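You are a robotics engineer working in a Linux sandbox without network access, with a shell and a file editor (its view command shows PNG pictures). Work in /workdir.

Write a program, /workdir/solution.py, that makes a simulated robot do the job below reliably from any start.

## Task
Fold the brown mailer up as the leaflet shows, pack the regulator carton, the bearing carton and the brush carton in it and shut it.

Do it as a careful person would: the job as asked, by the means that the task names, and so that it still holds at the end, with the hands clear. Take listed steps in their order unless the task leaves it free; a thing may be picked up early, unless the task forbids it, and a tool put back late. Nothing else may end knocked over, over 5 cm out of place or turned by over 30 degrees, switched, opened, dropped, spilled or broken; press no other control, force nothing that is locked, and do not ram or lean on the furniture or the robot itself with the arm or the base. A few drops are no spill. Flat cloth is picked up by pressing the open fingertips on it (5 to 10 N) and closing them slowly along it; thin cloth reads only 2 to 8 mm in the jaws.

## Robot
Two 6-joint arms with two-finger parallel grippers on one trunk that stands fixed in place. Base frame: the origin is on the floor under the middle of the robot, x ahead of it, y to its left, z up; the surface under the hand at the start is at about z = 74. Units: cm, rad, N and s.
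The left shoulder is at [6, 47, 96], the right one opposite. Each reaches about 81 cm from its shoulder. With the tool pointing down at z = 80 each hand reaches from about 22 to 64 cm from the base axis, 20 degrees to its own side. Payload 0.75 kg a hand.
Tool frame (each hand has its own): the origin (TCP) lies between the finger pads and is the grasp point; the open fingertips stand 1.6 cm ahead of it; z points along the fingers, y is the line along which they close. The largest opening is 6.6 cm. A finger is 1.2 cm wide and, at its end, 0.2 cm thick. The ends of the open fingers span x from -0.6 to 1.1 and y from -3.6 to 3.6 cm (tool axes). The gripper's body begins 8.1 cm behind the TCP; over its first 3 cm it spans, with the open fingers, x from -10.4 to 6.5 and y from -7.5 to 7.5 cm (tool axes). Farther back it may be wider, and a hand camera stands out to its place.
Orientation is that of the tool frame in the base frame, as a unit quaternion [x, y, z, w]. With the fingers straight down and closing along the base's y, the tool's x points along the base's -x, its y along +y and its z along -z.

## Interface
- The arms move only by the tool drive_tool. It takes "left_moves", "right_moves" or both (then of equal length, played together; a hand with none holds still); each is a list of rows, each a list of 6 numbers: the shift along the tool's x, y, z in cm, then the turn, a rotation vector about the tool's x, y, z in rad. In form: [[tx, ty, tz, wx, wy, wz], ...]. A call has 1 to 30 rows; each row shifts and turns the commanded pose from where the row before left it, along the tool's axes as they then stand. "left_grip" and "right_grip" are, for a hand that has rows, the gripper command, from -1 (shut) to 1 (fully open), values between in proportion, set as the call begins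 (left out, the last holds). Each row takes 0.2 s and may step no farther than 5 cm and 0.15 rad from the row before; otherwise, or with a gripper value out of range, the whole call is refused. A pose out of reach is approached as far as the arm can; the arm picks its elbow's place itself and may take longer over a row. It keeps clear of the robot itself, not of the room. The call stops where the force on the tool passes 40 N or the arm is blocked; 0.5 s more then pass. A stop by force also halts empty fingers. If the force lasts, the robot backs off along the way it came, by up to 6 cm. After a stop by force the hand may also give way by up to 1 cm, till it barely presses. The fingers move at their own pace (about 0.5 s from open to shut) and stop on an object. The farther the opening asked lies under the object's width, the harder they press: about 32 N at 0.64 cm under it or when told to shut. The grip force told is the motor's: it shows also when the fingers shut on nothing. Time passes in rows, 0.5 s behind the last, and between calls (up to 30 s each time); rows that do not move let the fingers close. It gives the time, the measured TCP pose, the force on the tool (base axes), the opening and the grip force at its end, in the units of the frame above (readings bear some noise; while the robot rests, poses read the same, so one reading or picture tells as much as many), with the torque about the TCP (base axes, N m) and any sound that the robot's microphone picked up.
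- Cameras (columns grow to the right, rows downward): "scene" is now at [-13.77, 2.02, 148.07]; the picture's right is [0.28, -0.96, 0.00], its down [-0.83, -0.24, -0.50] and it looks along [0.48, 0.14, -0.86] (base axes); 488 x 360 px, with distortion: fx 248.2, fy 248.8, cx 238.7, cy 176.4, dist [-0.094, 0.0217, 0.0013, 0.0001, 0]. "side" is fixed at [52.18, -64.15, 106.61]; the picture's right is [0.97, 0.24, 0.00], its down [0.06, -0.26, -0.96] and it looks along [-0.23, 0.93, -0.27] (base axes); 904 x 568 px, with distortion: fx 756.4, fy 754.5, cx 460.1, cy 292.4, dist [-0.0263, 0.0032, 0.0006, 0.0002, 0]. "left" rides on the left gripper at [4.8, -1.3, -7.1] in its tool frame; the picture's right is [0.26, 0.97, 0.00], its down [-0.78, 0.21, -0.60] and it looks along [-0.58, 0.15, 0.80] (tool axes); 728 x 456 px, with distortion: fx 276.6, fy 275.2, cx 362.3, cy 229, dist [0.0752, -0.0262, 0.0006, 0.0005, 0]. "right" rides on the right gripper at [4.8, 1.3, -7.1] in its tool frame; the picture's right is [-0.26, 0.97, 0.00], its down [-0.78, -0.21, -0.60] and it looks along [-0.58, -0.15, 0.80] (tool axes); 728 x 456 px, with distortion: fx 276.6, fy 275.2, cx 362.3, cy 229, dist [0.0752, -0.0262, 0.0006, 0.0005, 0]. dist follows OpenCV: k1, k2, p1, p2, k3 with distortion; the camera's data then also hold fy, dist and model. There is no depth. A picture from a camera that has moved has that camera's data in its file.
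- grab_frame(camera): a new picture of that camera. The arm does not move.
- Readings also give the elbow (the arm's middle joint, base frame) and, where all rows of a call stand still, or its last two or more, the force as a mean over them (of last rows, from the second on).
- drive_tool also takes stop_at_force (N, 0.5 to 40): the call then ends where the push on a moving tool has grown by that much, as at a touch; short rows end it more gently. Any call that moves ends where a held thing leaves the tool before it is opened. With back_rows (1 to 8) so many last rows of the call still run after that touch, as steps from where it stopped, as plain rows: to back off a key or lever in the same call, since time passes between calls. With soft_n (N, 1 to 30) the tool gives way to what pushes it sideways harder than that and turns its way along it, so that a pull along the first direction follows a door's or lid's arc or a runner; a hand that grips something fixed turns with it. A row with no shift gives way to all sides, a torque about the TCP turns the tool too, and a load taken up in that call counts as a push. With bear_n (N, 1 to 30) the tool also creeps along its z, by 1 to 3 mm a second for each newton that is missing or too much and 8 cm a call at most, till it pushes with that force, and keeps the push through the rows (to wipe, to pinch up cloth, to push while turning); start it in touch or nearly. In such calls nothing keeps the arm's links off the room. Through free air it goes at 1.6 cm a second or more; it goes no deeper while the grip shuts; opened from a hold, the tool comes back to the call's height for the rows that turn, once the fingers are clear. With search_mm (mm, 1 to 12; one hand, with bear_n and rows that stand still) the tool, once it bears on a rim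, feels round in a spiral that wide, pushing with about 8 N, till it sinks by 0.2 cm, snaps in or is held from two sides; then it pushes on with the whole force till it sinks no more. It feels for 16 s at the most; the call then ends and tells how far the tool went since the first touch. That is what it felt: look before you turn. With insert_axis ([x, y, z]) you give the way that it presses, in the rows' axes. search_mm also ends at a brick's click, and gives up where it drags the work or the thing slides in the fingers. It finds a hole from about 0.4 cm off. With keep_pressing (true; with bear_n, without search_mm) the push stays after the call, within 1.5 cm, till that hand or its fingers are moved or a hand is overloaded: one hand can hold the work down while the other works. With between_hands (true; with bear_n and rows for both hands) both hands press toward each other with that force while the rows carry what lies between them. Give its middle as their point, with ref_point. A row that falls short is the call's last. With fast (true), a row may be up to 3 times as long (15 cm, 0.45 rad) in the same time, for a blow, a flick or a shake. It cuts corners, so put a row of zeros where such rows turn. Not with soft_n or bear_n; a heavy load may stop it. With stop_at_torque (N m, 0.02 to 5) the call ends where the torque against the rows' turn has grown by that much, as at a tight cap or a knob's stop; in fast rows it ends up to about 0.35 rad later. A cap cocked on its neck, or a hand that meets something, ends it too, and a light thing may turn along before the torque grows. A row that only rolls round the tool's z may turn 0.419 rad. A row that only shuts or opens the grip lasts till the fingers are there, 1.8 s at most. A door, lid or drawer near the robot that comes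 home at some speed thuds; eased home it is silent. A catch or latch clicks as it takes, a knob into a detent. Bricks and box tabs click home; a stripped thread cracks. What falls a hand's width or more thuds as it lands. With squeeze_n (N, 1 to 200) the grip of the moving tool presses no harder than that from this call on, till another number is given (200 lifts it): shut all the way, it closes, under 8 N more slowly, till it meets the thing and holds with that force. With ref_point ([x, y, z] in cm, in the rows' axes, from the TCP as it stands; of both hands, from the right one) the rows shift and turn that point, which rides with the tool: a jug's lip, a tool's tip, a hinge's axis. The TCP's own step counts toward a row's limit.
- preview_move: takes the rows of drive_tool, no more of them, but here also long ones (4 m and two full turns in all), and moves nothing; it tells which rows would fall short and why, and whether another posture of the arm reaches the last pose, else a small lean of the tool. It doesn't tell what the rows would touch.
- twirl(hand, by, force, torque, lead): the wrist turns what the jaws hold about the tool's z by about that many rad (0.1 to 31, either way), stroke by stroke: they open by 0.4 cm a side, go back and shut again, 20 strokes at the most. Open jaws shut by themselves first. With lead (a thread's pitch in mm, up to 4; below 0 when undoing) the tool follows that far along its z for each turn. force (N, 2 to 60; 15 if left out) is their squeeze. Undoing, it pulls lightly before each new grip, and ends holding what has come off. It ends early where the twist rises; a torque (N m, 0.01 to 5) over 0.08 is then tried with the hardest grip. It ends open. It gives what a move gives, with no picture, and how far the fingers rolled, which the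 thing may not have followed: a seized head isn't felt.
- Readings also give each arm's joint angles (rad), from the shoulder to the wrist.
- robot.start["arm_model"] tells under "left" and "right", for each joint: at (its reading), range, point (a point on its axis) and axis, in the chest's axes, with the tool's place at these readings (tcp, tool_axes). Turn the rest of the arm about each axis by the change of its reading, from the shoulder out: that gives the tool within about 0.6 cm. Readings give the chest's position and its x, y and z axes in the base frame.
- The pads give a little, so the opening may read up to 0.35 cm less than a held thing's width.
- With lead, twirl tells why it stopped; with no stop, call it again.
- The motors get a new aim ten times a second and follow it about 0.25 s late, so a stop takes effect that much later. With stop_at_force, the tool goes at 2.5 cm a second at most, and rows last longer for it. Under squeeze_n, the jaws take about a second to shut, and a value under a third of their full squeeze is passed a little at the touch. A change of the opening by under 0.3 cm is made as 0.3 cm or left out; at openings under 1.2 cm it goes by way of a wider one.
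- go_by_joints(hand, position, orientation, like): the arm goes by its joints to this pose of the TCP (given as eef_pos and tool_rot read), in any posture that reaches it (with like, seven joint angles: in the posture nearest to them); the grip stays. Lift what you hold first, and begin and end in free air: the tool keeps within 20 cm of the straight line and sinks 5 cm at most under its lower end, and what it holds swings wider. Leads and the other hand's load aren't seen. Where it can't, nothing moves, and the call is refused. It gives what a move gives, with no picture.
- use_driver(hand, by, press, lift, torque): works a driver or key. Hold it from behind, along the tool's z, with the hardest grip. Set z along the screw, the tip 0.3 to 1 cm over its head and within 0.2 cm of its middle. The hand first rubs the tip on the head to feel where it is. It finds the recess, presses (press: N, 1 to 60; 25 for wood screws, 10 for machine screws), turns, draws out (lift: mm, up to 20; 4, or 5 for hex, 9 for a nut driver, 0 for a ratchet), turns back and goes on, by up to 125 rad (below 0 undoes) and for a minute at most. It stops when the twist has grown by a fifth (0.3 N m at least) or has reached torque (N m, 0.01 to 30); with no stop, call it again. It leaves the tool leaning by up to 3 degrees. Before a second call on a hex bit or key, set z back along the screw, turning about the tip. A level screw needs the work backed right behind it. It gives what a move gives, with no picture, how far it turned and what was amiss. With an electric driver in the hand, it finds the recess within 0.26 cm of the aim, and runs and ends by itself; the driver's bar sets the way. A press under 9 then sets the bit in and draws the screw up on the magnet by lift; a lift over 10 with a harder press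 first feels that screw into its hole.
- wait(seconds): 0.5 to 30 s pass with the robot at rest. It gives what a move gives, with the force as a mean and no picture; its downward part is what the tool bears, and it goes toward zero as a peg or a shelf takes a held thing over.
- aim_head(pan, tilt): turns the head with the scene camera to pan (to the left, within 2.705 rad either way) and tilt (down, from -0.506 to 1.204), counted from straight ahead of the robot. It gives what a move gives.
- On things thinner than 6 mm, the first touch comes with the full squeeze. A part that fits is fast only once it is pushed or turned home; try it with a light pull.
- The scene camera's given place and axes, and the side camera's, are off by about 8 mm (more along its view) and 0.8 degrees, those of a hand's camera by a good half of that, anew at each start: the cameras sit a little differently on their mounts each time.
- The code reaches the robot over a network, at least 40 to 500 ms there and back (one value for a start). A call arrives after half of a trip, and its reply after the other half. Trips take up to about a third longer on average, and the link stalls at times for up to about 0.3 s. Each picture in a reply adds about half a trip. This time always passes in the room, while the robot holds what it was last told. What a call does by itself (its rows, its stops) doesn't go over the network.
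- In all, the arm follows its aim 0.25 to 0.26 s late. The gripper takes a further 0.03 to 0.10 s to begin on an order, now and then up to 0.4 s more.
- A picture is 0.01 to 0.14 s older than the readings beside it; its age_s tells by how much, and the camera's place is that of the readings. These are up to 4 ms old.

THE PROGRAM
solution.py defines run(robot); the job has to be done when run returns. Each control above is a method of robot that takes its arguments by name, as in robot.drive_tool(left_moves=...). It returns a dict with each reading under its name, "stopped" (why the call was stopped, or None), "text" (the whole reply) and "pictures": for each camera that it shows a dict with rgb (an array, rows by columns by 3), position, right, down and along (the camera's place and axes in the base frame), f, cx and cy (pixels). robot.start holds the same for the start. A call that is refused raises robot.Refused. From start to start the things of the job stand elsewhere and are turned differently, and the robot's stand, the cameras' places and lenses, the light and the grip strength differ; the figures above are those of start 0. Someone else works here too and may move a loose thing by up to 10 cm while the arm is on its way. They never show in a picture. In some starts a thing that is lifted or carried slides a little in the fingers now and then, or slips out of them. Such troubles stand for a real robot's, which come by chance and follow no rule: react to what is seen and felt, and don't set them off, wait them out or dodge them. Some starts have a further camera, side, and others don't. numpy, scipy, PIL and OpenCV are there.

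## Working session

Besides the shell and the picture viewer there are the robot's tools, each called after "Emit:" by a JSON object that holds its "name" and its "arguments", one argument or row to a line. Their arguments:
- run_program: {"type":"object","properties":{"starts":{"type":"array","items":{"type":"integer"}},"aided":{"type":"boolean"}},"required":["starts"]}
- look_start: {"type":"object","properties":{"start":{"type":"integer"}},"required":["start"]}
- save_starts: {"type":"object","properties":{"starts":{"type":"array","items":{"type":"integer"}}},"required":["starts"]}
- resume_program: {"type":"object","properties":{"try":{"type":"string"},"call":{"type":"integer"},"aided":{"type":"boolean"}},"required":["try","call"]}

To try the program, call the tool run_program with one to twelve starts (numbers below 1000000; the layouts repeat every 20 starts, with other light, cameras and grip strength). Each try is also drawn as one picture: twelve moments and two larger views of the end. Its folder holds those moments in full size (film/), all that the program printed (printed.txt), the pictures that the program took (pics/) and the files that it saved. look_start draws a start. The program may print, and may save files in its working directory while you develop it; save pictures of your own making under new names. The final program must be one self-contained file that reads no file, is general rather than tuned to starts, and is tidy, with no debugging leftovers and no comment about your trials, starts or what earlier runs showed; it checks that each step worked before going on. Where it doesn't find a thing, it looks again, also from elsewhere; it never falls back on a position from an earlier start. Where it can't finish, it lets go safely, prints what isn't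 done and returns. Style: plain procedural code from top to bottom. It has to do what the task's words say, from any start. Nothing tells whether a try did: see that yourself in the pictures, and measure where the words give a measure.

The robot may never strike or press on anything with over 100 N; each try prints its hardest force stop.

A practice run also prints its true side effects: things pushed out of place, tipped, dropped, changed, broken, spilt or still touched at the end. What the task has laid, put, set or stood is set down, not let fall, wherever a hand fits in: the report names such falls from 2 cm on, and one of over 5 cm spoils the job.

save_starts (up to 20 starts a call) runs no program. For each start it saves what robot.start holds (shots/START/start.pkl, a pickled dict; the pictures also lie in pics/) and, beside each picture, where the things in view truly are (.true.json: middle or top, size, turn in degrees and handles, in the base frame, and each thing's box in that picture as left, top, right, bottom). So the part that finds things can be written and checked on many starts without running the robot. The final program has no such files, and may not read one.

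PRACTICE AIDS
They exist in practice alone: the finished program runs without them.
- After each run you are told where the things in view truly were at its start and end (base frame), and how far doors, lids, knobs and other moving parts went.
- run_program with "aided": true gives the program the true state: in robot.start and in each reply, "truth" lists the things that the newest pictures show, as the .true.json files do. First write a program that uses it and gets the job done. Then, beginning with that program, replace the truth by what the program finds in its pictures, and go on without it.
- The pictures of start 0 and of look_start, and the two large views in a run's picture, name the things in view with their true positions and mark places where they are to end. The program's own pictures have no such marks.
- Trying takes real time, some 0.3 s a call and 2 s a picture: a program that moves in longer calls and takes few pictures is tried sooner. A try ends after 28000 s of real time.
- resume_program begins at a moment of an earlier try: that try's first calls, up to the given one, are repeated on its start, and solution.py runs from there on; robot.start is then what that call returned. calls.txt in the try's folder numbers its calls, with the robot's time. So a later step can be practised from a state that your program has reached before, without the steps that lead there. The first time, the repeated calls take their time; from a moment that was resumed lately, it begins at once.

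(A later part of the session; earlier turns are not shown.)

```bash
cd /workdir && cat first.py
```

```text
from steps import *
from vis import *
from itertools import product
from scipy.spatial import cKDTree
SQUARE = rz(-np.pi / 2)
HANDY, NEAR, FOLDING, PACKING = V(27, 10, -1.2), V(30, 18, -np.pi / 2), V(38.5, 7, -np.pi / 2), V(32.5, 2, -np.pi / 2)
def still(robot, h, grip=None, rows=2):
    move(robot, {h: [aim(h)] * rows}, {} if grip is None else {h: grip})
def visit(robot, h, t, grip=None):
    move(robot, {h: swing(h, t) + [t[:2]]}, {} if grip is None else {h: grip}, step=4.0, free=True)
def shoot(robot, name):
    keep(robot.grab_frame(camera=name)); return 'fake' in S or picture(name)
def sight(robot, name, loose={}, learn=False, skip=()):
    pic = shoot(robot, name)
    if 'fake' in S: return {}
    S.pop('seen', None); got = locate(name, pic, loose, learn, skip); log_view(name, pic, got)
    if got: S['ang'].update({k: got[k] for k in loose if k in got})
    return got
def log_view(name, pic, got):
    T = S['T'].get(''); n = S['views'] = S.get('views', 0) + 1
    pickle.dump((name, pic, dict(S['ang']), S['box'], S['fix'], S['T']), open(f'view_{n:03d}.pkl', 'wb'))
    cv2.imwrite(f'view_{n:03d}.jpg', overlay(pic, f"{n} {name} call {S['calls']}") if 'seen' in S else pic['rgb'][:, :, ::-1])
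    note('  view', n, name, got and ' '.join(f'{k}={v:.1f}' for k, v in got.items()), S['box'] * (1, 1, 57.3), 'err', (S['box'] * (1, 1, 57.3) - V(*T['centre'][:2], T['yaw'])) if T else '')
def aside(h): return V(30, 33 * SIDE[h], 96), SQUARE @ tool(h, 0, 5, 100)
def survey(robot):
    begin_vision(); S['box'] = V(32, 8, -np.pi / 2)
    for h in sorted(SIDE, key=lambda h: tip(h)[0][1] * SIDE[h], reverse=True): visit(robot, h, aside(h), 1)
    if 'fake' in S: T = S['T']['']; S['box'] = V(*T['centre'][:2], np.radians(T['yaw']))
    else: score, S['box'] = find_mailer(shoot(robot, 'scene'), 180); note('blank', score)
    sight(robot, 'scene', learn=True); S['bench'] = S['pics'].get('scene'); S['heights'] = np.zeros(GRID.shape[:2])
    middle = at(V(0, 5, 0), np.eye(3))[0]
    for h in SIDE:
        centre = V(np.clip(middle[0], 33, 38), np.clip(middle[1] * SIDE[h], -8, 22) * SIDE[h], TABLE)
        for u, v, far, yaw, tilt, roll in ((8, 0, 21, 0, 5, 0), (2, 6, 22, 15, 42, 25), (2, -3, 24, -5, 57, 80), (13, 0, 18, 0, 12, 90), (9, -2, 15, -10, 8, 150)):
            R = SQUARE @ tool(h, yaw, tilt, roll); t = centre + SQUARE @ V(sign(h) * u, v, 0) - far * R[:, 2], R
            if reaches(h, t): visit(robot, h, t); sight(robot, h, learn=True)
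            else: print('skip', h, u, v)
        visit(robot, h, aside(h))
    S['heights'] = relief(S['bench']) if 'fake' not in S else S['fake'].relief()
    S['inland'] = bench_map(S['bench']) if 'fake' not in S else S['fake'].inland(); choose_places()
    note('fix', np.degrees(S['off']['left']), np.degrees(S['off']['right']), S['fix'][9:12], S['fix'][21:24], np.sqrt(np.diag(S['cov']))[:3])
def inland(p, box=None):
    box = S['box'] if box is None else box
    return height_at((rz(box[2]) @ V(*p, 0) + box)[None], S['inland'])[0]
def choose_places():
    for name, first, last, point, margin in (('folding', FOLDING, FOLDING + V(1.7, 1.2, 0), (14.8, 0), 6), ('packing', PACKING, PACKING + V(3.5, -0.3, 0), (3, -5), 5.5)):
        S[name] = next((box for box in np.linspace(first, last, 9) if inland(point, box) > margin), last); note(name, S[name], float(inland(point, S[name])))
def reaches(h, t, spare=1.5):
    q = ik(h, t[0] - 1.6 * t[1][:, 2], t[1])
    return q is not None and (q > Q_LOW + 0.1).all() and (q < Q_HIGH - 0.08).all() and q[4] > 0.28 and np.linalg.norm(fk(h, q, True)[1] - shoulder(h)) < 60.6 - spare
HULL = np.array([(x, y * k, z) for k in (-1, 1) for x, y, z in ((3.5, 7.5, -9.6), (-3.5, 7.5, -9.6), (3.5, 7.5, -12), (-3.5, 7.5, -12), (6.5, 2.8, -9.6), (6.5, 2.8, -11.6), (-8, 2.7, -10.9), (-12, 2.7, -10.9), (-12, 2.7, -15.6), (3, 4, -5.3), (-2.6, 4, -5.3))])
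def height_at(P, heights):
    return sample(heights, (P[..., 1::-1] - GRID[0, 0, 1::-1]) * 2)
def room(t):
    P = HULL @ t[1].T + t[0]
    return min((P[:, 2] - TABLE - height_at(P, S['heights'])).min(), np.hypot(np.maximum(P[:, 0] - 17.7, 0), np.maximum(P[:, 2] - 83.3, 0)).min() - 0.9)
BALLS = np.array([(0, y, -2.5, 2) for y in (-3.3, 3.3)] + [(0, y, -6.5, 3) for y in (-3.1, 3.1)] + [(0, y, -11, 3.6) for y in (-4.5, 0, 4.5)] + [(4.1, 0, -10.6, 2.6), (-6, 0, -13, 3.3), (-9.3, 0, -13.3, 3.6), (0, 0, -16, 3.6), (0, 0, -21.6, 3.6)])
def mailer_points(box=None, ang=None):
    box, ang = (S['box'], S['ang']) if box is None else (box, ang)
    P = np.vstack([(P * k + P.mean(0) * (1 - k)) @ R.T + t for name, (P, _, _) in RIMS.items() for R, t in [placed(name, box, ang)] for k in (1, 0.5)])
    return cKDTree(np.vstack([P[P[:, 2] > TABLE + 1], [0, 0, 0]]))
def gap(h, t, mailer, load=0):
    q = ik(h, t[0] - 1.6 * t[1][:, 2], t[1])
    if q is None: return -9
    elbow, wrist, _, _ = fk(h, q, True)
    centres = np.vstack([BALLS[:, :3] @ t[1].T + t[0], np.linspace(wrist, elbow, 9)[1:], t[0] + UP * load / 2])
    return (mailer.query(centres)[0] - np.r_[BALLS[:, 3], [3.4] * 8, load]).min()
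def steady(robot, h, spots, ang={}):
    B = rz(S['box'][2]); mailer = mailer_points(S['box'], ang)
    for (u, v), tilt, aside_, roll in sorted(product(spots, (15, 25, 32, 38, 44), (0, 20, -20, 40, -40), (90, 60, 120, 30, 0)), key=lambda w: 12 * spots.index(w[0]) + w[1] + abs(w[2]) / 4):
        p = at(V(u, v, 0.3), B)[0]; d = turn(UP, aside_) @ unit((p - shoulder(h)) * (1, 1, 0)); R = B.T @ pointing(UP * cs(tilt)[0] - d * cs(tilt)[1], d) @ rz(np.radians(roll - 90 * bool(ang)))
        t = at(V(u, v, 0.3), R)
        if reaches(h, t, 2.5) and height_at(p + V((-2, 0, 0), (2, 0, 0), (0, 2, 0), (0, -2, 0)), S['heights']).max() < 1 and room(t) > 0.8 and gap(h, t, mailer) > -0.3:
            note('steady', tilt, u, v, aside_, roll); goto(robot, h, at(V(u, v, 9), R), -1); hold(robot, h, u, v, R, 28); return
    raise Stuck('no place to hold the mailer down')
def by_tuck(a, u, lean=0, length=17.86, r=3.1):
    return BACK + V(u, *cs(a)) * (1, length, length) + r * V(0, *cs(90 + lean)), turn(U_, lean) @ leaning(V_, 0, U_)
def haul(robot, h, held, stops, up=0.3):
    path = []
    for goal in stops:
        start = S['box'].copy()
        for k in np.linspace(0, 1, 2 + int(abs(goal - start)[2] / 0.15))[1:]:
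            S['box'] = start + (goal - start) * k; path.append(at(held[0] + up * UP, held[1]))
    move(robot, {h: path + [at(*held)] * 3}, step=1.2); rep('carried')
def lift_by_tuck(robot):
    h, g = 'left', 'right'; S['moving'] = LIDS; edge = V(-2, 29.72, 0); before = S['box'].copy(); taken = False
    steady(robot, g, [(14, -3), (14, 3), (6, -3), (6, 3), (0, -3), (3, -10), (-2, -10)])
    for attempt in range(7):
        glance(robot, h, {'tuck': 12}, (edge + V(0, -3, 9), leaning(V_, 5, U_)))
        if np.linalg.norm(S['box'] - before) > 3: break
        if S['ang'].get('tuck', 0) < 9: S['ang']['tuck'] = 15 if rock(robot, h, edge, V_, U_) or 'fake' in S else 5; continue
        taken = scoop(robot, h, V(4.3, 23.51, 0.15), V_, 6.21, by_tuck(0, 0)[1], S['ang']['tuck'], 3.7)
        if taken: break
        S['ang']['tuck'] = 5
    let_go(robot, g, 6); visit(robot, g, aside(g)); return taken
def carry_by_tuck(robot):
    h, g = 'left', 'right'; u = 4.3
    x, y, yaw = S['box']
    move(robot, {h: [at(*by_tuck(15, u, 5))]}, step=1); rep('ramp')
    haul(robot, h, by_tuck(15, u, 5), [V(*NEAR[:2], yaw), NEAR], 0)
    S['ang'].update(back=8, lid=6, tuck=80); unsure(1.5, 0.1); sight(robot, 'scene', dict(back=4, lid=6), skip=('tuck',))
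    R = tool(g, 0, 42); visit(robot, g, at(V(19, 0, 9), R), 1); sight(robot, g, dict(back=4, lid=6), skip=('tuck',))
    hold(robot, g, 13.5, 1.5, R); rep('held')
    u = local(tip(h)[0])[0]; lean = 5
    for a, tilt, pull in zip((26, 37, 48, 59, 70, 81, 92, 103, 114, 125, 105, 85, 75, 66), (0,) * 8 + (9, 20, 8, 10, 18, 24), (4,) * 10 + (3, 2, 2, 0)):
        length = np.hypot(*(local(tip(h)[0]) - by_tuck(0, 0, lean, 0)[0])[1:]); lean = tilt
        move(robot, {h: [at(*by_tuck(a, u, lean, length), pull * V(0, *cs(a)))]}, step=1.5); S['ang'].update(back=a, tuck=90 - a + lean)
        if a in (103, 125, 66): rep(f'{a} {length:.1f}'); snap(f'k{a}')
    let_go(robot, g, 8); visit(robot, g, (V(*S['folding'][:2], 91) + V(-2, -21, 0), SQUARE @ tool(g, 0, 28, 90)), 1); rep('let go')
    haul(robot, h, by_tuck(66, u, 26, length), [S['folding']], 0.2)
    move(robot, {h: [aim(h)] * 3 + [at(*by_tuck(66, u, 28, length, 8.5))]}, {h: 1}, free=True); rep('free'); S['moving'] = (); S['ang'].update(back=55, lid=2, tuck=15)
    goto(robot, h, at(V(-12, 2, 24), tool(h, 0, 24, 45))); unsure(1.5, 0.1); sight(robot, 'scene', dict(back=8, lid=5, tuck=20))
def tuck_in_reach():
    return all(reaches('left', at(p, leaning(V_, 0, U_)), 2) for p in (V(-2, 27, 0), V(4.3, 27.3, 1)))
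def shove(robot):
    h = 'right'; hinge = V(16.4, -1.2, 0.15); grip = lambda a, r: swung((hinge + r * U_, leaning(U_, 90, V_)), hinge, -V_, a)
    for attempt in range(4):
        lift_edge(robot, h, 'innerR', V(23.18, -1.2, 0), U_, V_, -12); S['moving'] = ('innerR',)
        goto(robot, h, at(*grip(50, 11)), 1); move(robot, {h: [at(*grip(42, 8.5))]}, free=True); move(robot, {h: [at(*grip(42, 4.9))]}, step=1.2); rep('in')
        still(robot, h, -1, 5); rep(f'pinch {width(h)}')
        if 'fake' in S or width(h) > 0.05: haul(robot, h, grip(42, 4.9), [HANDY], 0.3)
        move(robot, {h: [at(*grip(42, 4.9))] * 3 + [at(*grip(45, 11))]}, {h: 1}, free=True); S['moving'] = ()
        refind(robot, dict(innerR=8))
        if tuck_in_reach(): return
    raise Stuck('the mailer does not come within reach')
def refind(robot, loose={}):
    pic = shoot(robot, 'scene')
    if 'fake' in S: return 0
    score, box = find_mailer(pic, 45); note('   refind', float(score), box * (1, 1, 57.3)); before = S['box']
    if score < 0.25: raise Stuck('the mailer is not to be seen')
    S['box'] = box; unsure(1, 0.06); sight(robot, 'scene', loose); moved = np.linalg.norm((S['box'] - before) * (1, 1, 15))
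    return moved
def glance(robot, h, loose={}, pose=None):
    for attempt in range(3):
        visit(robot, h, at(*(pose or (V(sign(h) * 21, -2.5, 15), tool(h, 0, 28, 90)))), 1); unsure(0.6, 0.04); before = S['box']
        got = sight(robot, h, {k: v * (1 + attempt) for k, v in loose.items()}, True)
        if got is not None: break
        if refind(robot, loose) < 2: S['box'] = before
    S.setdefault('boxes', {})[h] = S['box']; return got
def bend_overhang(robot, h):
    s = sign(h); hinge = V(s * 16.4, -3.5, 0.15); along = lambda a, r: at(*swung((hinge + s * r * U_, leaning(s * U_, 90, V_)), hinge, -s * V_, a))
    R = leaning(s * U_, 62, V_); spot = lambda u, z: at(V(s * u, -3.5, z), R)
    goto(robot, h, spot(25.5, 9), 1); move(robot, {h: [spot(24.5, 3)]}, free=True); move(robot, {h: [spot(24, 1.2), spot(20.4, 1.2)]}, step=1); rep('under'); snap('o0')
    move(robot, {h: [along(28, 4.4)]}, step=0.5); still(robot, h, -1, 5); rep(f'pinch {width(h)}'); taken = 'fake' in S or width(h) > 0.05
    move(robot, {h: [along(a, 4.4) for a in (35, 42, 50)]}); rep('bent')
    move(robot, {h: [along(40, 4.4)] * 3 + [along(40, 10)]}, {h: 1}, free=True); rep('set'); return taken
def lift_edge(robot, h, panel, edge, out, mount, aside=0):
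    S['moving'] = (panel, 'frontearL', 'frontearR')
    for attempt in range(4):
        got = glance(robot, h, {'back': 6, 'lid': 4, 'tuck': 10, panel: 12}, (V(sign(h) * 20, -4, 15), tool(h, 0, 24, 90)))
        if S['ang'].get(panel, 0) > 9: break
        if panel != 'front' and inland((sign(h) * 21.6, -3.5)) < -1.6: S['ang'][panel] = 15 if bend_overhang(robot, h) else 5; continue
        goto(robot, h, at(edge - 3 * out + 7 * UP, leaning(out, 0, mount, aside)), 1); S['ang'][panel] = 13 if rock(robot, h, edge, out, mount, 48, aside) or 'fake' in S else 5
    else: raise Stuck(f'the {panel} panel does not come up')
    S['moving'] = ()
def lift_edges(robot):
    lift_edge(robot, 'right', 'innerR', V(23.18, -1.2, 0), U_, V_, -12)
    lift_edge(robot, 'left', 'innerL', V(-23.18, -1.2, 0), -U_, V_)
    lift_edge(robot, 'left', 'front', V(-3, -12.55, 0), -V_, -U_)
def hold_base(robot, g):
    glance(robot, g, dict(back=6, front=6)); R = tool(g, 10, 38); goto(robot, g, at(V(16, 0, 8), R)); hold(robot, g, 14.8, 0, R)
```

```bash
cd /workdir && cat pack.py geo.py kin.py
```

```text
from first import *
TRAY = dict(front=90, back=90, **{n + s: 90 for n in ('outer', 'top', 'inner', 'frontear', 'backear') for s in 'LR'})
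SLOTS = {'regulator': (-2.2, 0.1, 0.3), 'bearing': (-2.8, -1.5, 2.3), 'brush': (3.1, -0.8, 0.3)}
PUT_V = -1.5
def paint(image, P, value=1):
    cv2.fillConvexPoly(image, cv2.convexHull(((P[:, 1::-1] - GRID[0, 0, 1::-1]) * 8).round().astype(np.int32)), value, shift=2)
def grown(image, r):
    return cv2.dilate(image, cv2.getStructuringElement(cv2.MORPH_ELLIPSE, (int(4 * r) | 1,) * 2))
def map_cartons(but=None):
    S['heights'] = S['relief'].copy()
    for kind, spot in S['cartons'].items():
        if kind != but: paint(S['heights'], cuboid(kind, spot), CARTONS[kind][2])
def spy(robot, name, kind, near=None):
    pic = shoot(robot, name)
    if 'fake' in S: return S['fake'].cartons[kind]
    got = find_carton(name, pic, kind, near); log_carton(name, pic, kind, got)
    if not got or got[1] < (0.27 if name in SIDE else 0.0): return None
    period = np.pi / 2 if kind == 'bearing' else np.pi
    return got[0] if near is None else got[0] + UP * period * round((near[2] - got[0][2]) / period)
def log_carton(name, pic, kind, got):
    n = S['views'] = S.get('views', 0) + 1; im = pic['rgb'][:, :, ::-1].copy(); T = S['T'].get(kind + ' carton')
    pickle.dump((name, pic, kind, S['box'], S['fix'], S['T']), open(f'view_{n:03d}.pkl', 'wb'))
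    if got: cv2.polylines(im, [(cv2.convexHull(lens(name, pic)[0](cuboid(kind, got[0])).astype(np.float32)) * 4).astype(np.int32)], True, (0, 0, 255), 1, cv2.LINE_AA, 2)
    cv2.putText(im, f"{n} {name} {kind}", (5, 20), 0, 0.6, (255, 255, 255), 2); cv2.imwrite(f'view_{n:03d}.jpg', im)
    note('  view', n, name, kind, *((got[0] * (1, 1, 57.3), float(got[1])) if got else ()), 'true', T and (T['centre'], T['yaw']))
def seek(robot, kind):
    for h in SIDE: visit(robot, h, aside(h), 1)
    spot = spy(robot, 'scene', kind)
    for h, yaw in (('right', 0), ('left', 0), ('right', -35), ('left', 35)):
        if spot is None:
            visit(robot, h, (aside(h)[0] + V(6, -8 * SIDE[h], 0), SQUARE @ tool(h, -40 - yaw * SIDE[h], 50, 90))); spot = spy(robot, h, kind); visit(robot, h, aside(h))
    if spot is None: raise Stuck(f'the {kind} carton is not to be seen')
    S['cartons'][kind] = spot
def list_cartons(robot):
    S['cartons'] = {}; S['relief'] = S.get('relief', S['heights']).copy(); np.save('relief.npy', S['heights']) if 'fake' not in S else 0
    for kind, size in CARTONS.items():
        seek(robot, kind)
        S['relief'][(np.linalg.norm(GRID[..., :2] - S['cartons'][kind][:2] - (0.8, 0), axis=-1) < np.hypot(*size[:2]) / 2 + 1.8) & (S['relief'] < 3)] = 0
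def astride(yaw, lean, mount, tilt=0):
    along = V(np.cos(yaw), np.sin(yaw), 0)
    return turn(along, tilt) @ pointing(UP * cs(lean)[0] + along * cs(lean)[1], along * mount)
def workable(h, t, mailer, spare=1.3):
    return all(reaches(h, x, spare) and room(x) > 0.9 and gap(h, x, mailer) > 0.8 for x in (t, over(t)))
def over(t): return lifted(t, 3, 5)
def grasps(kind, spot, mailer):
    map_cartons(kind); skews = {'regulator': (0,), 'bearing': (0, -10, 10), 'brush': (0, -12, 12, -22, 22)}[kind]
    ways = product((0, 12, 22, 30, 38, 45), skews, (0, -8, 8), range(0, 4, 1 if kind == 'bearing' else 2), (-1, 1), SIDE)
    for lean, skew, tilt, quarter, mount, h in sorted(ways, key=lambda w: w[0] + 2 * abs(w[1]) + 4 * abs(w[2])):
        yaw = spot[2] + np.radians(90 * quarter + skew); R = astride(yaw, lean, mount, tilt)
        off = (SLOTS[kind][1] - PUT_V) * mount - 0.7 * cs(lean)[1]
        t = V(spot[0] + off * np.cos(yaw), spot[1] + off * np.sin(yaw), TABLE + 0.65 + 0.5 * cs(lean)[1]), R
        if workable(h, t, mailer) and height_at(t[0] + np.outer((-1, 1), R[:, 1]) * (CARTONS[kind][1] / 2 + 0.8), S['heights']).max() < 1.5:
            yield dict(hand=h, pose=t, yaw=yaw, lean=lean, mount=mount, tilt=tilt, off=off)
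def put_pose(grasp, spot):
    p = V(spot[0] + grasp['off'] * np.cos(spot[2]), spot[1] + grasp['off'] * np.sin(spot[2]), grasp['pose'][0][2])
    return p, astride(spot[2], grasp['lean'], grasp['mount'], grasp['tilt'])
def footprints(kind, spots, ends, sides):
    a, b, _ = CARTONS[kind]; P = V(*product(np.linspace(-1, 1, 11) * (a / 2 + ends), np.linspace(-1, 1, 9) * (b / 2 + sides)))
    c, s = np.cos(spots[:, 2:]), np.sin(spots[:, 2:])
    return np.stack([spots[:, :1] + c * P[:, 0] - s * P[:, 1], spots[:, 1:2] + s * P[:, 0] + c * P[:, 1]], -1)
def on_bench(kind, spots):
    return (height_at(spots, S['inland']) > 2.8) & (height_at(footprints(kind, spots, 0, 0), S['inland']).min(1) > -1)
def free_spots(kind, banned):
    map_cartons(kind); things = S['heights']
    centres = GRID[::2, ::2][(grown(((S['heights'] > 0.5) | (banned > 0) | (S['inland'] < 0)).astype(np.uint8), CARTONS[kind][1] / 2) == 0)[::2, ::2]]
    spots = V(*[(x, y, yaw) for x, y, _ in centres[centres[:, 0] < 72] for yaw in np.radians(np.arange(-180, 180, 22.5))])
    spots = spots[on_bench(kind, spots) & (height_at(footprints(kind, spots, 1.1, 1.1), banned).max(1) < 0.5)]
    return spots[height_at(footprints(kind, spots, 1.2, 2), things).max(1) < 0.5]
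def find_put(grasp, spots, mailers):
    h = grasp['hand']; to = shoulder(h)[:2] - spots[:, :2]; far = np.linalg.norm(to, axis=1); facing = (to * np.c_[np.cos(spots[:, 2]), np.sin(spots[:, 2])]).sum(1) / far
    ok = far < 58.5 + 21 * cs(grasp['lean'])[1] * facing
    cost = np.linalg.norm(spots[:, :2] - grasp['pose'][0][:2], axis=1) + 0.7 * np.maximum(far - 54, 0) + 0.3 * grasp['lean'] - 2 * facing + 99 * ~ok
    for i in np.argsort(cost)[:min(500, ok.sum())]:
        if all(workable(h, put_pose(grasp, spots[i]), mailer, 2) for mailer in mailers): return dict(grasp, goal=spots[i], cost=cost[i])
def route(h, t, mailer, load=0):
    start = aim(h)[:2]; high = lambda x, z: (V(*x[0][:2], max(x[0][2], z)), x[1]); best = (-99, [t])
    between_ = (shoulder(h) + unit((start[0] + t[0] - 2 * shoulder(h)) * (1, 1, 0)) * 42) * (1, 1, 0) + UP * 90, aside(h)[1]
    for stops in ([t], [high(start, 88), high(t, 88), t], [between_, t], [high(start, 90), aside(h), t]):
        if not all(reaches(h, x, 0.5) for x in stops[:-1]): continue
        qs = [S['aim'][h]] + [solve(h, x) for x in stops]
        path = [tip_of(h, a + (b - a) * k) for a, b in zip(qs, qs[1:]) for k in np.linspace(0, 1, 2 + int(abs(b - a).max() / 0.09))[1:]]
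        worst = min(min(room(x), gap(h, x, mailer, load), x[0][2] - TABLE - height_at(x[0][None], S['heights'])[0] - load / 3) for x in path)
        if worst > best[0] + 0.2: best = worst, path
        if worst > 0.8: break
    note('   route', float(best[0])); return best[1]
def travel(robot, h, t, grip=None, load=0):
    return move(robot, {h: route(h, t, mailer_points(), load) + [t[:2]]}, {} if grip is None else {h: grip}, step=4.0, free=True)
def holding(h, kind): return 'fake' in S or abs(width(h) - CARTONS[kind][1] + 0.1) < 0.55
def clear_of(robot, h):
    g = OTHER[h]
    if np.linalg.norm(tip(g)[0] - aside(g)[0]) > 4: travel(robot, g, aside(g), 1)
def approach(robot, kind, plan):
    for _ in range(5):
        spot = S['cartons'][kind]; job = plan(spot)
        if job is None: return None
        h = job['hand']; clear_of(robot, h); map_cartons(); travel(robot, h, over(job['pose']), 1)
        seen = spy(robot, h, kind, spot)
        if seen is None and reaches(h, lifted(job['pose'], 3, 11), 0.5):
            move(robot, {h: [lifted(job['pose'], 3, 11)]}, free=True); seen = spy(robot, h, kind, spot); move(robot, {h: [over(job['pose'])]}, free=True)
        if seen is None: travel(robot, h, aside(h)); seek(robot, kind); continue
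        S['cartons'][kind] = seen; job = plan(seen)
        if job and job['hand'] == h and np.linalg.norm(over(job['pose'])[0] - tip(h)[0]) < 2.5 and Rot.from_matrix(job['pose'][1].T @ tip(h)[1]).magnitude() < 0.5: return job
    raise Stuck(f'no steady view of the {kind} carton')
def pick(robot, kind, grasp):
    h, t = grasp['hand'], grasp['pose']
    descend(robot, h, t, (3.5, 2.0, 0.9, 0), jaws(CARTONS[kind][1] + 2.2)); miss = tip(h)[0] - t[0]
    if miss[2] < 0.6:
        move(robot, {h: [tip(h)] * 6}, {h: -1}, squeeze_n=25); grasp['pose'] = (V(*t[0][:2], tip(h)[0][2]), t[1]); note('   pick', kind, 'miss', miss, 'w', width(h), *[(k, grasp[k]) for k in ('hand', 'lean', 'mount', 'tilt')])
        if holding(h, kind) and move(robot, {h: [lifted(t, 4.6)]}, step=1.2, free=True) and holding(h, kind): return True
    note('   pick failed', miss, width(h))
    move(robot, {h: [tip(h)] * 3 + [over(t)]}, {h: 1}, squeeze_n=200, free=True); return False
def put(robot, kind, h, t, ways, dip=0):
    arrived = travel(robot, h, ways[0], load=CARTONS[kind][0] / 2) and move(robot, {h: ways}, step=2.5, free=True)
    if not holding(h, kind):
        note('   lost', kind, width(h)); move(robot, {h: [tip(h)]}, {h: 1}, squeeze_n=200, free=True); return False
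    if not arrived: raise Stuck(f'the way with the {kind} carton is blocked')
    top = ways[-1][0][2] - t[0][2]; descend(robot, h, t, [top - 1.2] + [z + dip for z in (3.5, 1.5, 0.6, -0.15) if z + dip < top - 2])
    if dip > 0.3:
        move(robot, {h: [aim(h)] * 2}, {h: -1}, squeeze_n=7); note('   eased', tip(h)[0] - t[0], width(h), S['T'].get(kind + ' carton'))
        for push in (6, 10):
            move(robot, {h: [(*t, -push * UP)]}, step=0.4); note('   pivot', tip(h)[0] - t[0], width(h), S['r'][h + '_contact_force'], S['T'].get(kind + ' carton'))
            if tip(h)[0][2] < t[0][2] + 0.1: break
    done = holding(h, kind); note('   put', kind, tip(h)[0] - t[0], width(h), S['r'][h + '_contact_force'])
    move(robot, {h: [aim(h)[:2]] * 3 + [lifted(t, 2)]}, {h: jaws(CARTONS[kind][1] + 0.6)}, step=1, squeeze_n=200); move(robot, {h: ways[::-1]}, free=True)
    if 'fake' in S: S['fake'].cartons[kind] = S['next']
    return done
def rake_plan(kind, spot, mailer):
    map_cartons(kind)
    for things, lean, swing_, h in product((S['heights'], S['relief']), (20, 28, 35, 42, 48), (0, 15, -15, 30, -30, 45, -45), SIDE):
        yaw = np.arctan2(*(shoulder(h)[:2] - spot[:2])[::-1]) + np.radians(swing_); pull = rz(yaw)[:, 0]
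        t = V(*spot[:2], TABLE + CARTONS[kind][2] + 0.5), astride(yaw, lean, -1); lane = spot + np.outer((3, 5.5, 8), pull); end = t[0] + 8 * pull, astride(yaw, lean - 8, -1)
        if workable(h, t, mailer, 1.0) and workable(h, end, mailer, 1.0) and on_bench(kind, lane).all() and height_at(footprints(kind, lane, 0.5, 0.5), things).max() < 0.5:
            return dict(hand=h, pose=t, end=end, goal=lane[-1])
def rake(robot, kind):
    job = approach(robot, kind, lambda spot: rake_plan(kind, spot, mailer_points()))
    if job is None: raise Stuck(f'the {kind} carton is out of reach')
    h, t = job['hand'], job['pose']; note('   rake', kind, 'goal', job['goal'] * (1, 1, 57.3))
    descend(robot, h, t, (3, 1.5, 0.5), -1)
    move(robot, {h: [(*lifted(x, -0.3), -7 * UP) for x in (t, job['end'])]}, step=0.8); note('   raked', tip(h)[0] - aim(h)[0], S['r'][h + '_contact_force'])
    move(robot, {h: [lifted(aim(h), 3)]}, free=True); move(robot, {h: [lifted(aim(h), 1, 5)]}, {h: 1}, free=True); S['cartons'][kind] = job['goal']
    if 'fake' in S: S['fake'].cartons[kind] = S['cartons'][kind]
    seen = spy(robot, h, kind, S['cartons'][kind])
    if seen is not None: S['cartons'][kind] = seen
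def shift_carton(robot, kind, banned):
    def plan(spot):
        mailers = mailer_points(), mailer_points(S['packing'], TRAY); spots = free_spots(kind, banned); kinds = {}
        for grasp in grasps(kind, spot, mailers[0]): kinds.setdefault((grasp['hand'], grasp['lean'], grasp['mount']), grasp)
        return min(filter(None, [find_put(grasp, spots, mailers) for grasp in kinds.values()]), key=lambda job: job['cost'], default=None)
    job = approach(robot, kind, plan)
    if job is None: return False
    if pick(robot, kind, job):
        t = put_pose(job, job['goal']); S['next'] = job['goal']; note('   to', job['goal'] * (1, 1, 57.3))
        if put(robot, kind, job['hand'], t, [lifted(t, 4.6)]): S['cartons'][kind] = job['goal']
    return True
def swept():
    zone = np.zeros(GRID.shape[:2], np.uint8); box = S['box'] if tuck_in_reach() else HANDY
    stops = [(S['box'], 1), (box, 1), (V(*NEAR[:2], box[2]), 1), (NEAR, 0), (S['folding'], 0)]
    if box is HANDY: paint(zone, V(*product((20, 27), (-5, 3), (0,))) @ rz(S['box'][2]).T + V(*S['box'][:2], 0))
    for (a, low), (b, _) in zip(stops, stops[1:]):
        for box in np.linspace(a, b, 16):
            for name in PANELS:
                if low or name not in LIDS: paint(zone, corners(name, {'tuck': 80}) @ rz(box[2]).T + V(*box[:2], 0))
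    for u, v0, v1 in ((25.5, -6.5, 6.5), (16.5, -15, 10.5)):
        paint(zone, V((-u, v0, 0), (u, v0, 0), (u, v1, 0), (-u, v1, 0)) @ SQUARE.T + V(*S['folding'][:2], 0))
    return zone
def clear_bench(robot):
    list_cartons(robot); refind(robot); zone = swept(); lid = zone.copy()
    for name in PANELS: paint(lid, corners(name, {}) @ rz(S['box'][2]).T + V(*S['box'][:2], 0))
    for _ in range(8):
        todo = [kind for kind, spot in S['cartons'].items() if height_at(footprints(kind, spot[None], 0.7, 0.7), zone).max() > 0.5]
        if not todo: break
        todo.sort(key=lambda k: min(np.linalg.norm(S['cartons'][k][:2] - shoulder(h)[:2]) for h in SIDE)); note('clear', todo)
        if not any(shift_carton(robot, kind, lid) for kind in todo): rake(robot, todo[0])
    else: raise Stuck('the cartons lie in the way of the mailer')
    for h in SIDE: clear_of(robot, h)
    map_cartons()
def pack(robot, kind):
    for _ in range(7):
        job = approach(robot, kind, lambda spot: next(grasps(kind, spot, mailer_points()), None))
        if job is None: rake(robot, kind); continue
        h = job['hand']
        if not pick(robot, kind, job): continue
        u, v, z = SLOTS[kind]; S['box'] = S['boxes'][h]; R = leaning(U_, 0, -V_); S['next'] = V(0, 0, 0); c, s = cs(job['lean'])
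        low = job['pose'][0][2] - TABLE - 0.6 * (1 - c); dip = (CARTONS[kind][0] / 2 + (v - PUT_V) * job['mount']) * s - 1.3 * (1 - c); high = low + dip
        ways = [at(V(sign(h) * 19, -3, high + 4), R), at(V(sign(h) * 16, -3, high + 8.3), R), at(V(sign(h) * 3, PUT_V, high + 8.3), R), at(V(u, PUT_V, high + 7.6), R)]
        if put(robot, kind, h, at(V(u, PUT_V, z + low), R), ways, dip): del S['cartons'][kind]; rep('packed ' + kind); return
    raise Stuck(f'the {kind} carton is not packed')
import numpy as np
from scipy.spatial.transform import Rotation as Rot
def sym(P): return [(u, v) for u, v in P] + [(-u, v) for u, v in P[::-1]]
PANELS = {'base': (None, (0, 0), (0, 1), sym([(8.82, -5.65), (8.82, 5.65)])),
 'front': ('base', (0, -5.65), (0, -1), sym([(8.5, -5.65), (8.5, -12.55), (1.05, -12.55), (0.7, -11.8), (0.1, -11.5)])),
 'back': ('base', (0, 5.65), (0, 1), sym([(8.5, 5.65), (8.5, 12.55)])),
 'lid': ('back', (0, 12.55), (0, 1), sym([(7.7, 12.55), (7.7, 23.51)])),
 'tuck': ('lid', (0, 23.51), (0, 1), sym([(7.26, 23.51), (7.26, 27.4), (7.08, 28.3), (6.6, 29.05), (5.9, 29.55), (5.0, 29.72)]))}
for s, n in ((1, 'R'), (-1, 'L')):
    m = lambda P, t=1: [(s * u, t * v) for u, v in P]
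    for t, w in ((-1, 'front'), (1, 'back')):
        PANELS[w + 'ear' + n] = (w, (8.5 * s, 0), (s, 0), m([(8.5, 5.83), (13.8, 5.83), (13.8, 10.73), (11.35, 12.13), (8.5, 12.3)], t))
    PANELS['outer' + n] = ('base', (8.82 * s, 0), (s, 0), m([(8.82, -5.78), (15.72, -5.78), (15.72, 5.78), (8.82, 5.78)]))
    PANELS['top' + n] = ('outer' + n, (15.72 * s, 0), (s, 0), m([(15.72, -5.45), (16.4, -5.45), (16.4, 5.45), (15.72, 5.45)]))
    PANELS['inner' + n] = ('top' + n, (16.4 * s, 0), (s, 0), m([(16.4, -5.4), (23.18, -5.1), (23.18, 5.1), (16.4, 5.4)]))
    PANELS['wing' + n] = ('lid', (7.7 * s, 0), (s, 0), m([(7.7, 12.7), (9.62, 13.23), (11.24, 14.37), (12.63, 15.88), (13.72, 17.49), (13.71, 20.69), (7.7, 22.8)]))
def fold(name, ang):
    if name == 'base': return np.eye(3), np.zeros(3)
    parent, at, out, _ = PANELS[name]
    R0, t0 = fold(parent, ang); at = np.array([*at, 0.15])
    R = Rot.from_rotvec(np.radians(ang.get(name, 0)) * np.array([out[1], -out[0], 0.])).as_matrix()
    return R0 @ R, R0 @ (at - R @ at) + t0
def corners(name, ang):
    R, t = fold(name, ang); P = np.array(PANELS[name][3], float)
    return np.c_[P, np.full(len(P), 0.15)] @ R.T + t
import numpy as np
from scipy.spatial.transform import Rotation as Rot

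SIDE = {'left': 1.0, 'right': -1.0}
UPPER, BEND, FORE, HAND = 30.594, 0.1974, 30.0, 19.97
Q_LOW = np.array([-3.05, -1.81, 0.035, -3.05, -1.83, -3.05])
Q_HIGH = np.array([3.05, 1.221, 3.10, 3.05, 2.19, 3.05])

def rx(a):
    c, s = np.cos(a), np.sin(a); return np.array([[1, 0, 0], [0, c, -s], [0, s, c]])
def ry(a):
    c, s = np.cos(a), np.sin(a); return np.array([[c, 0, s], [0, 1, 0], [-s, 0, c]])
def rz(a):
    c, s = np.cos(a), np.sin(a); return np.array([[c, -s, 0], [s, c, 0], [0, 0, 1]])
def shoulder(h): return np.array([6.0, 47.0 * SIDE[h], 96.0])
def fk(h, q, links=False):
    s = -SIDE[h]
    A = rz(s * q[0])
    e = shoulder(h) + A @ ry(q[1] + BEND) @ [0, 0, UPPER]
    F = A @ ry(q[1] + q[2])
    w = e + F[:, 2] * FORE
    R = F @ rz(s * q[3]) @ ry(q[4]) @ rz(s * q[5])
    if links: return e, w, w + R[:, 2] * HAND, R
    return w + R[:, 2] * HAND, R
def ik(h, p, R, near=None):
    s = -SIDE[h]
    d = np.asarray(p) - R[:, 2] * HAND - shoulder(h)
    az = np.arctan2(d[1], d[0]); r = np.hypot(d[0], d[1]); L = np.hypot(r, d[2])
    if L > UPPER + FORE - 0.02: return None
    up = np.arctan2(r, d[2]) - np.arccos(np.clip((UPPER**2 + L*L - FORE**2) / (2*UPPER*L), -1, 1))
    fo = np.arctan2(r - UPPER*np.sin(up), d[2] - UPPER*np.cos(up))
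    M = (rz(az) @ ry(fo)).T @ R
    b = np.arccos(np.clip(M[2, 2], -1, 1)); a = np.arctan2(M[1, 2], M[0, 2]); c = np.arctan2(M[2, 1], -M[2, 0])
    wrap = lambda x: (x + np.pi) % (2*np.pi) - np.pi
    c1 = np.array([s*az, up - BEND, fo - up + BEND, s*a, b, s*c])
    c2 = np.array([s*az, up - BEND, fo - up + BEND, s*wrap(a+np.pi), -b, s*wrap(c+np.pi)])
    if near is None: return c1
    return min((c1, c2), key=lambda q: np.abs(q - near).sum())
def joints(r, h): return np.array(r[h + '_joint angles'])[[0, 1, 3, 4, 5, 6]]
def pose(r, h): return np.array(r[h + '_eef_pos']), Rot.from_quat(r[h + '_tool_rot']).as_matrix()
def axes(h, q):
    s = -SIDE[h]
    A = rz(s * q[0]); F = A @ ry(q[1] + q[2]); G = F @ rz(s * q[3]); R = G @ ry(q[4])
    e, w, p, _ = fk(h, q, True)
    return np.array([[0, 0, s], A[:, 1], A[:, 1], s * F[:, 2], G[:, 1], s * R[:, 2]]), np.array([shoulder(h), shoulder(h), e, w, w, w])
def jac(h, q, p):
    a, o = axes(h, q)
    return np.vstack([np.cross(a, p - o).T, a.T])
```

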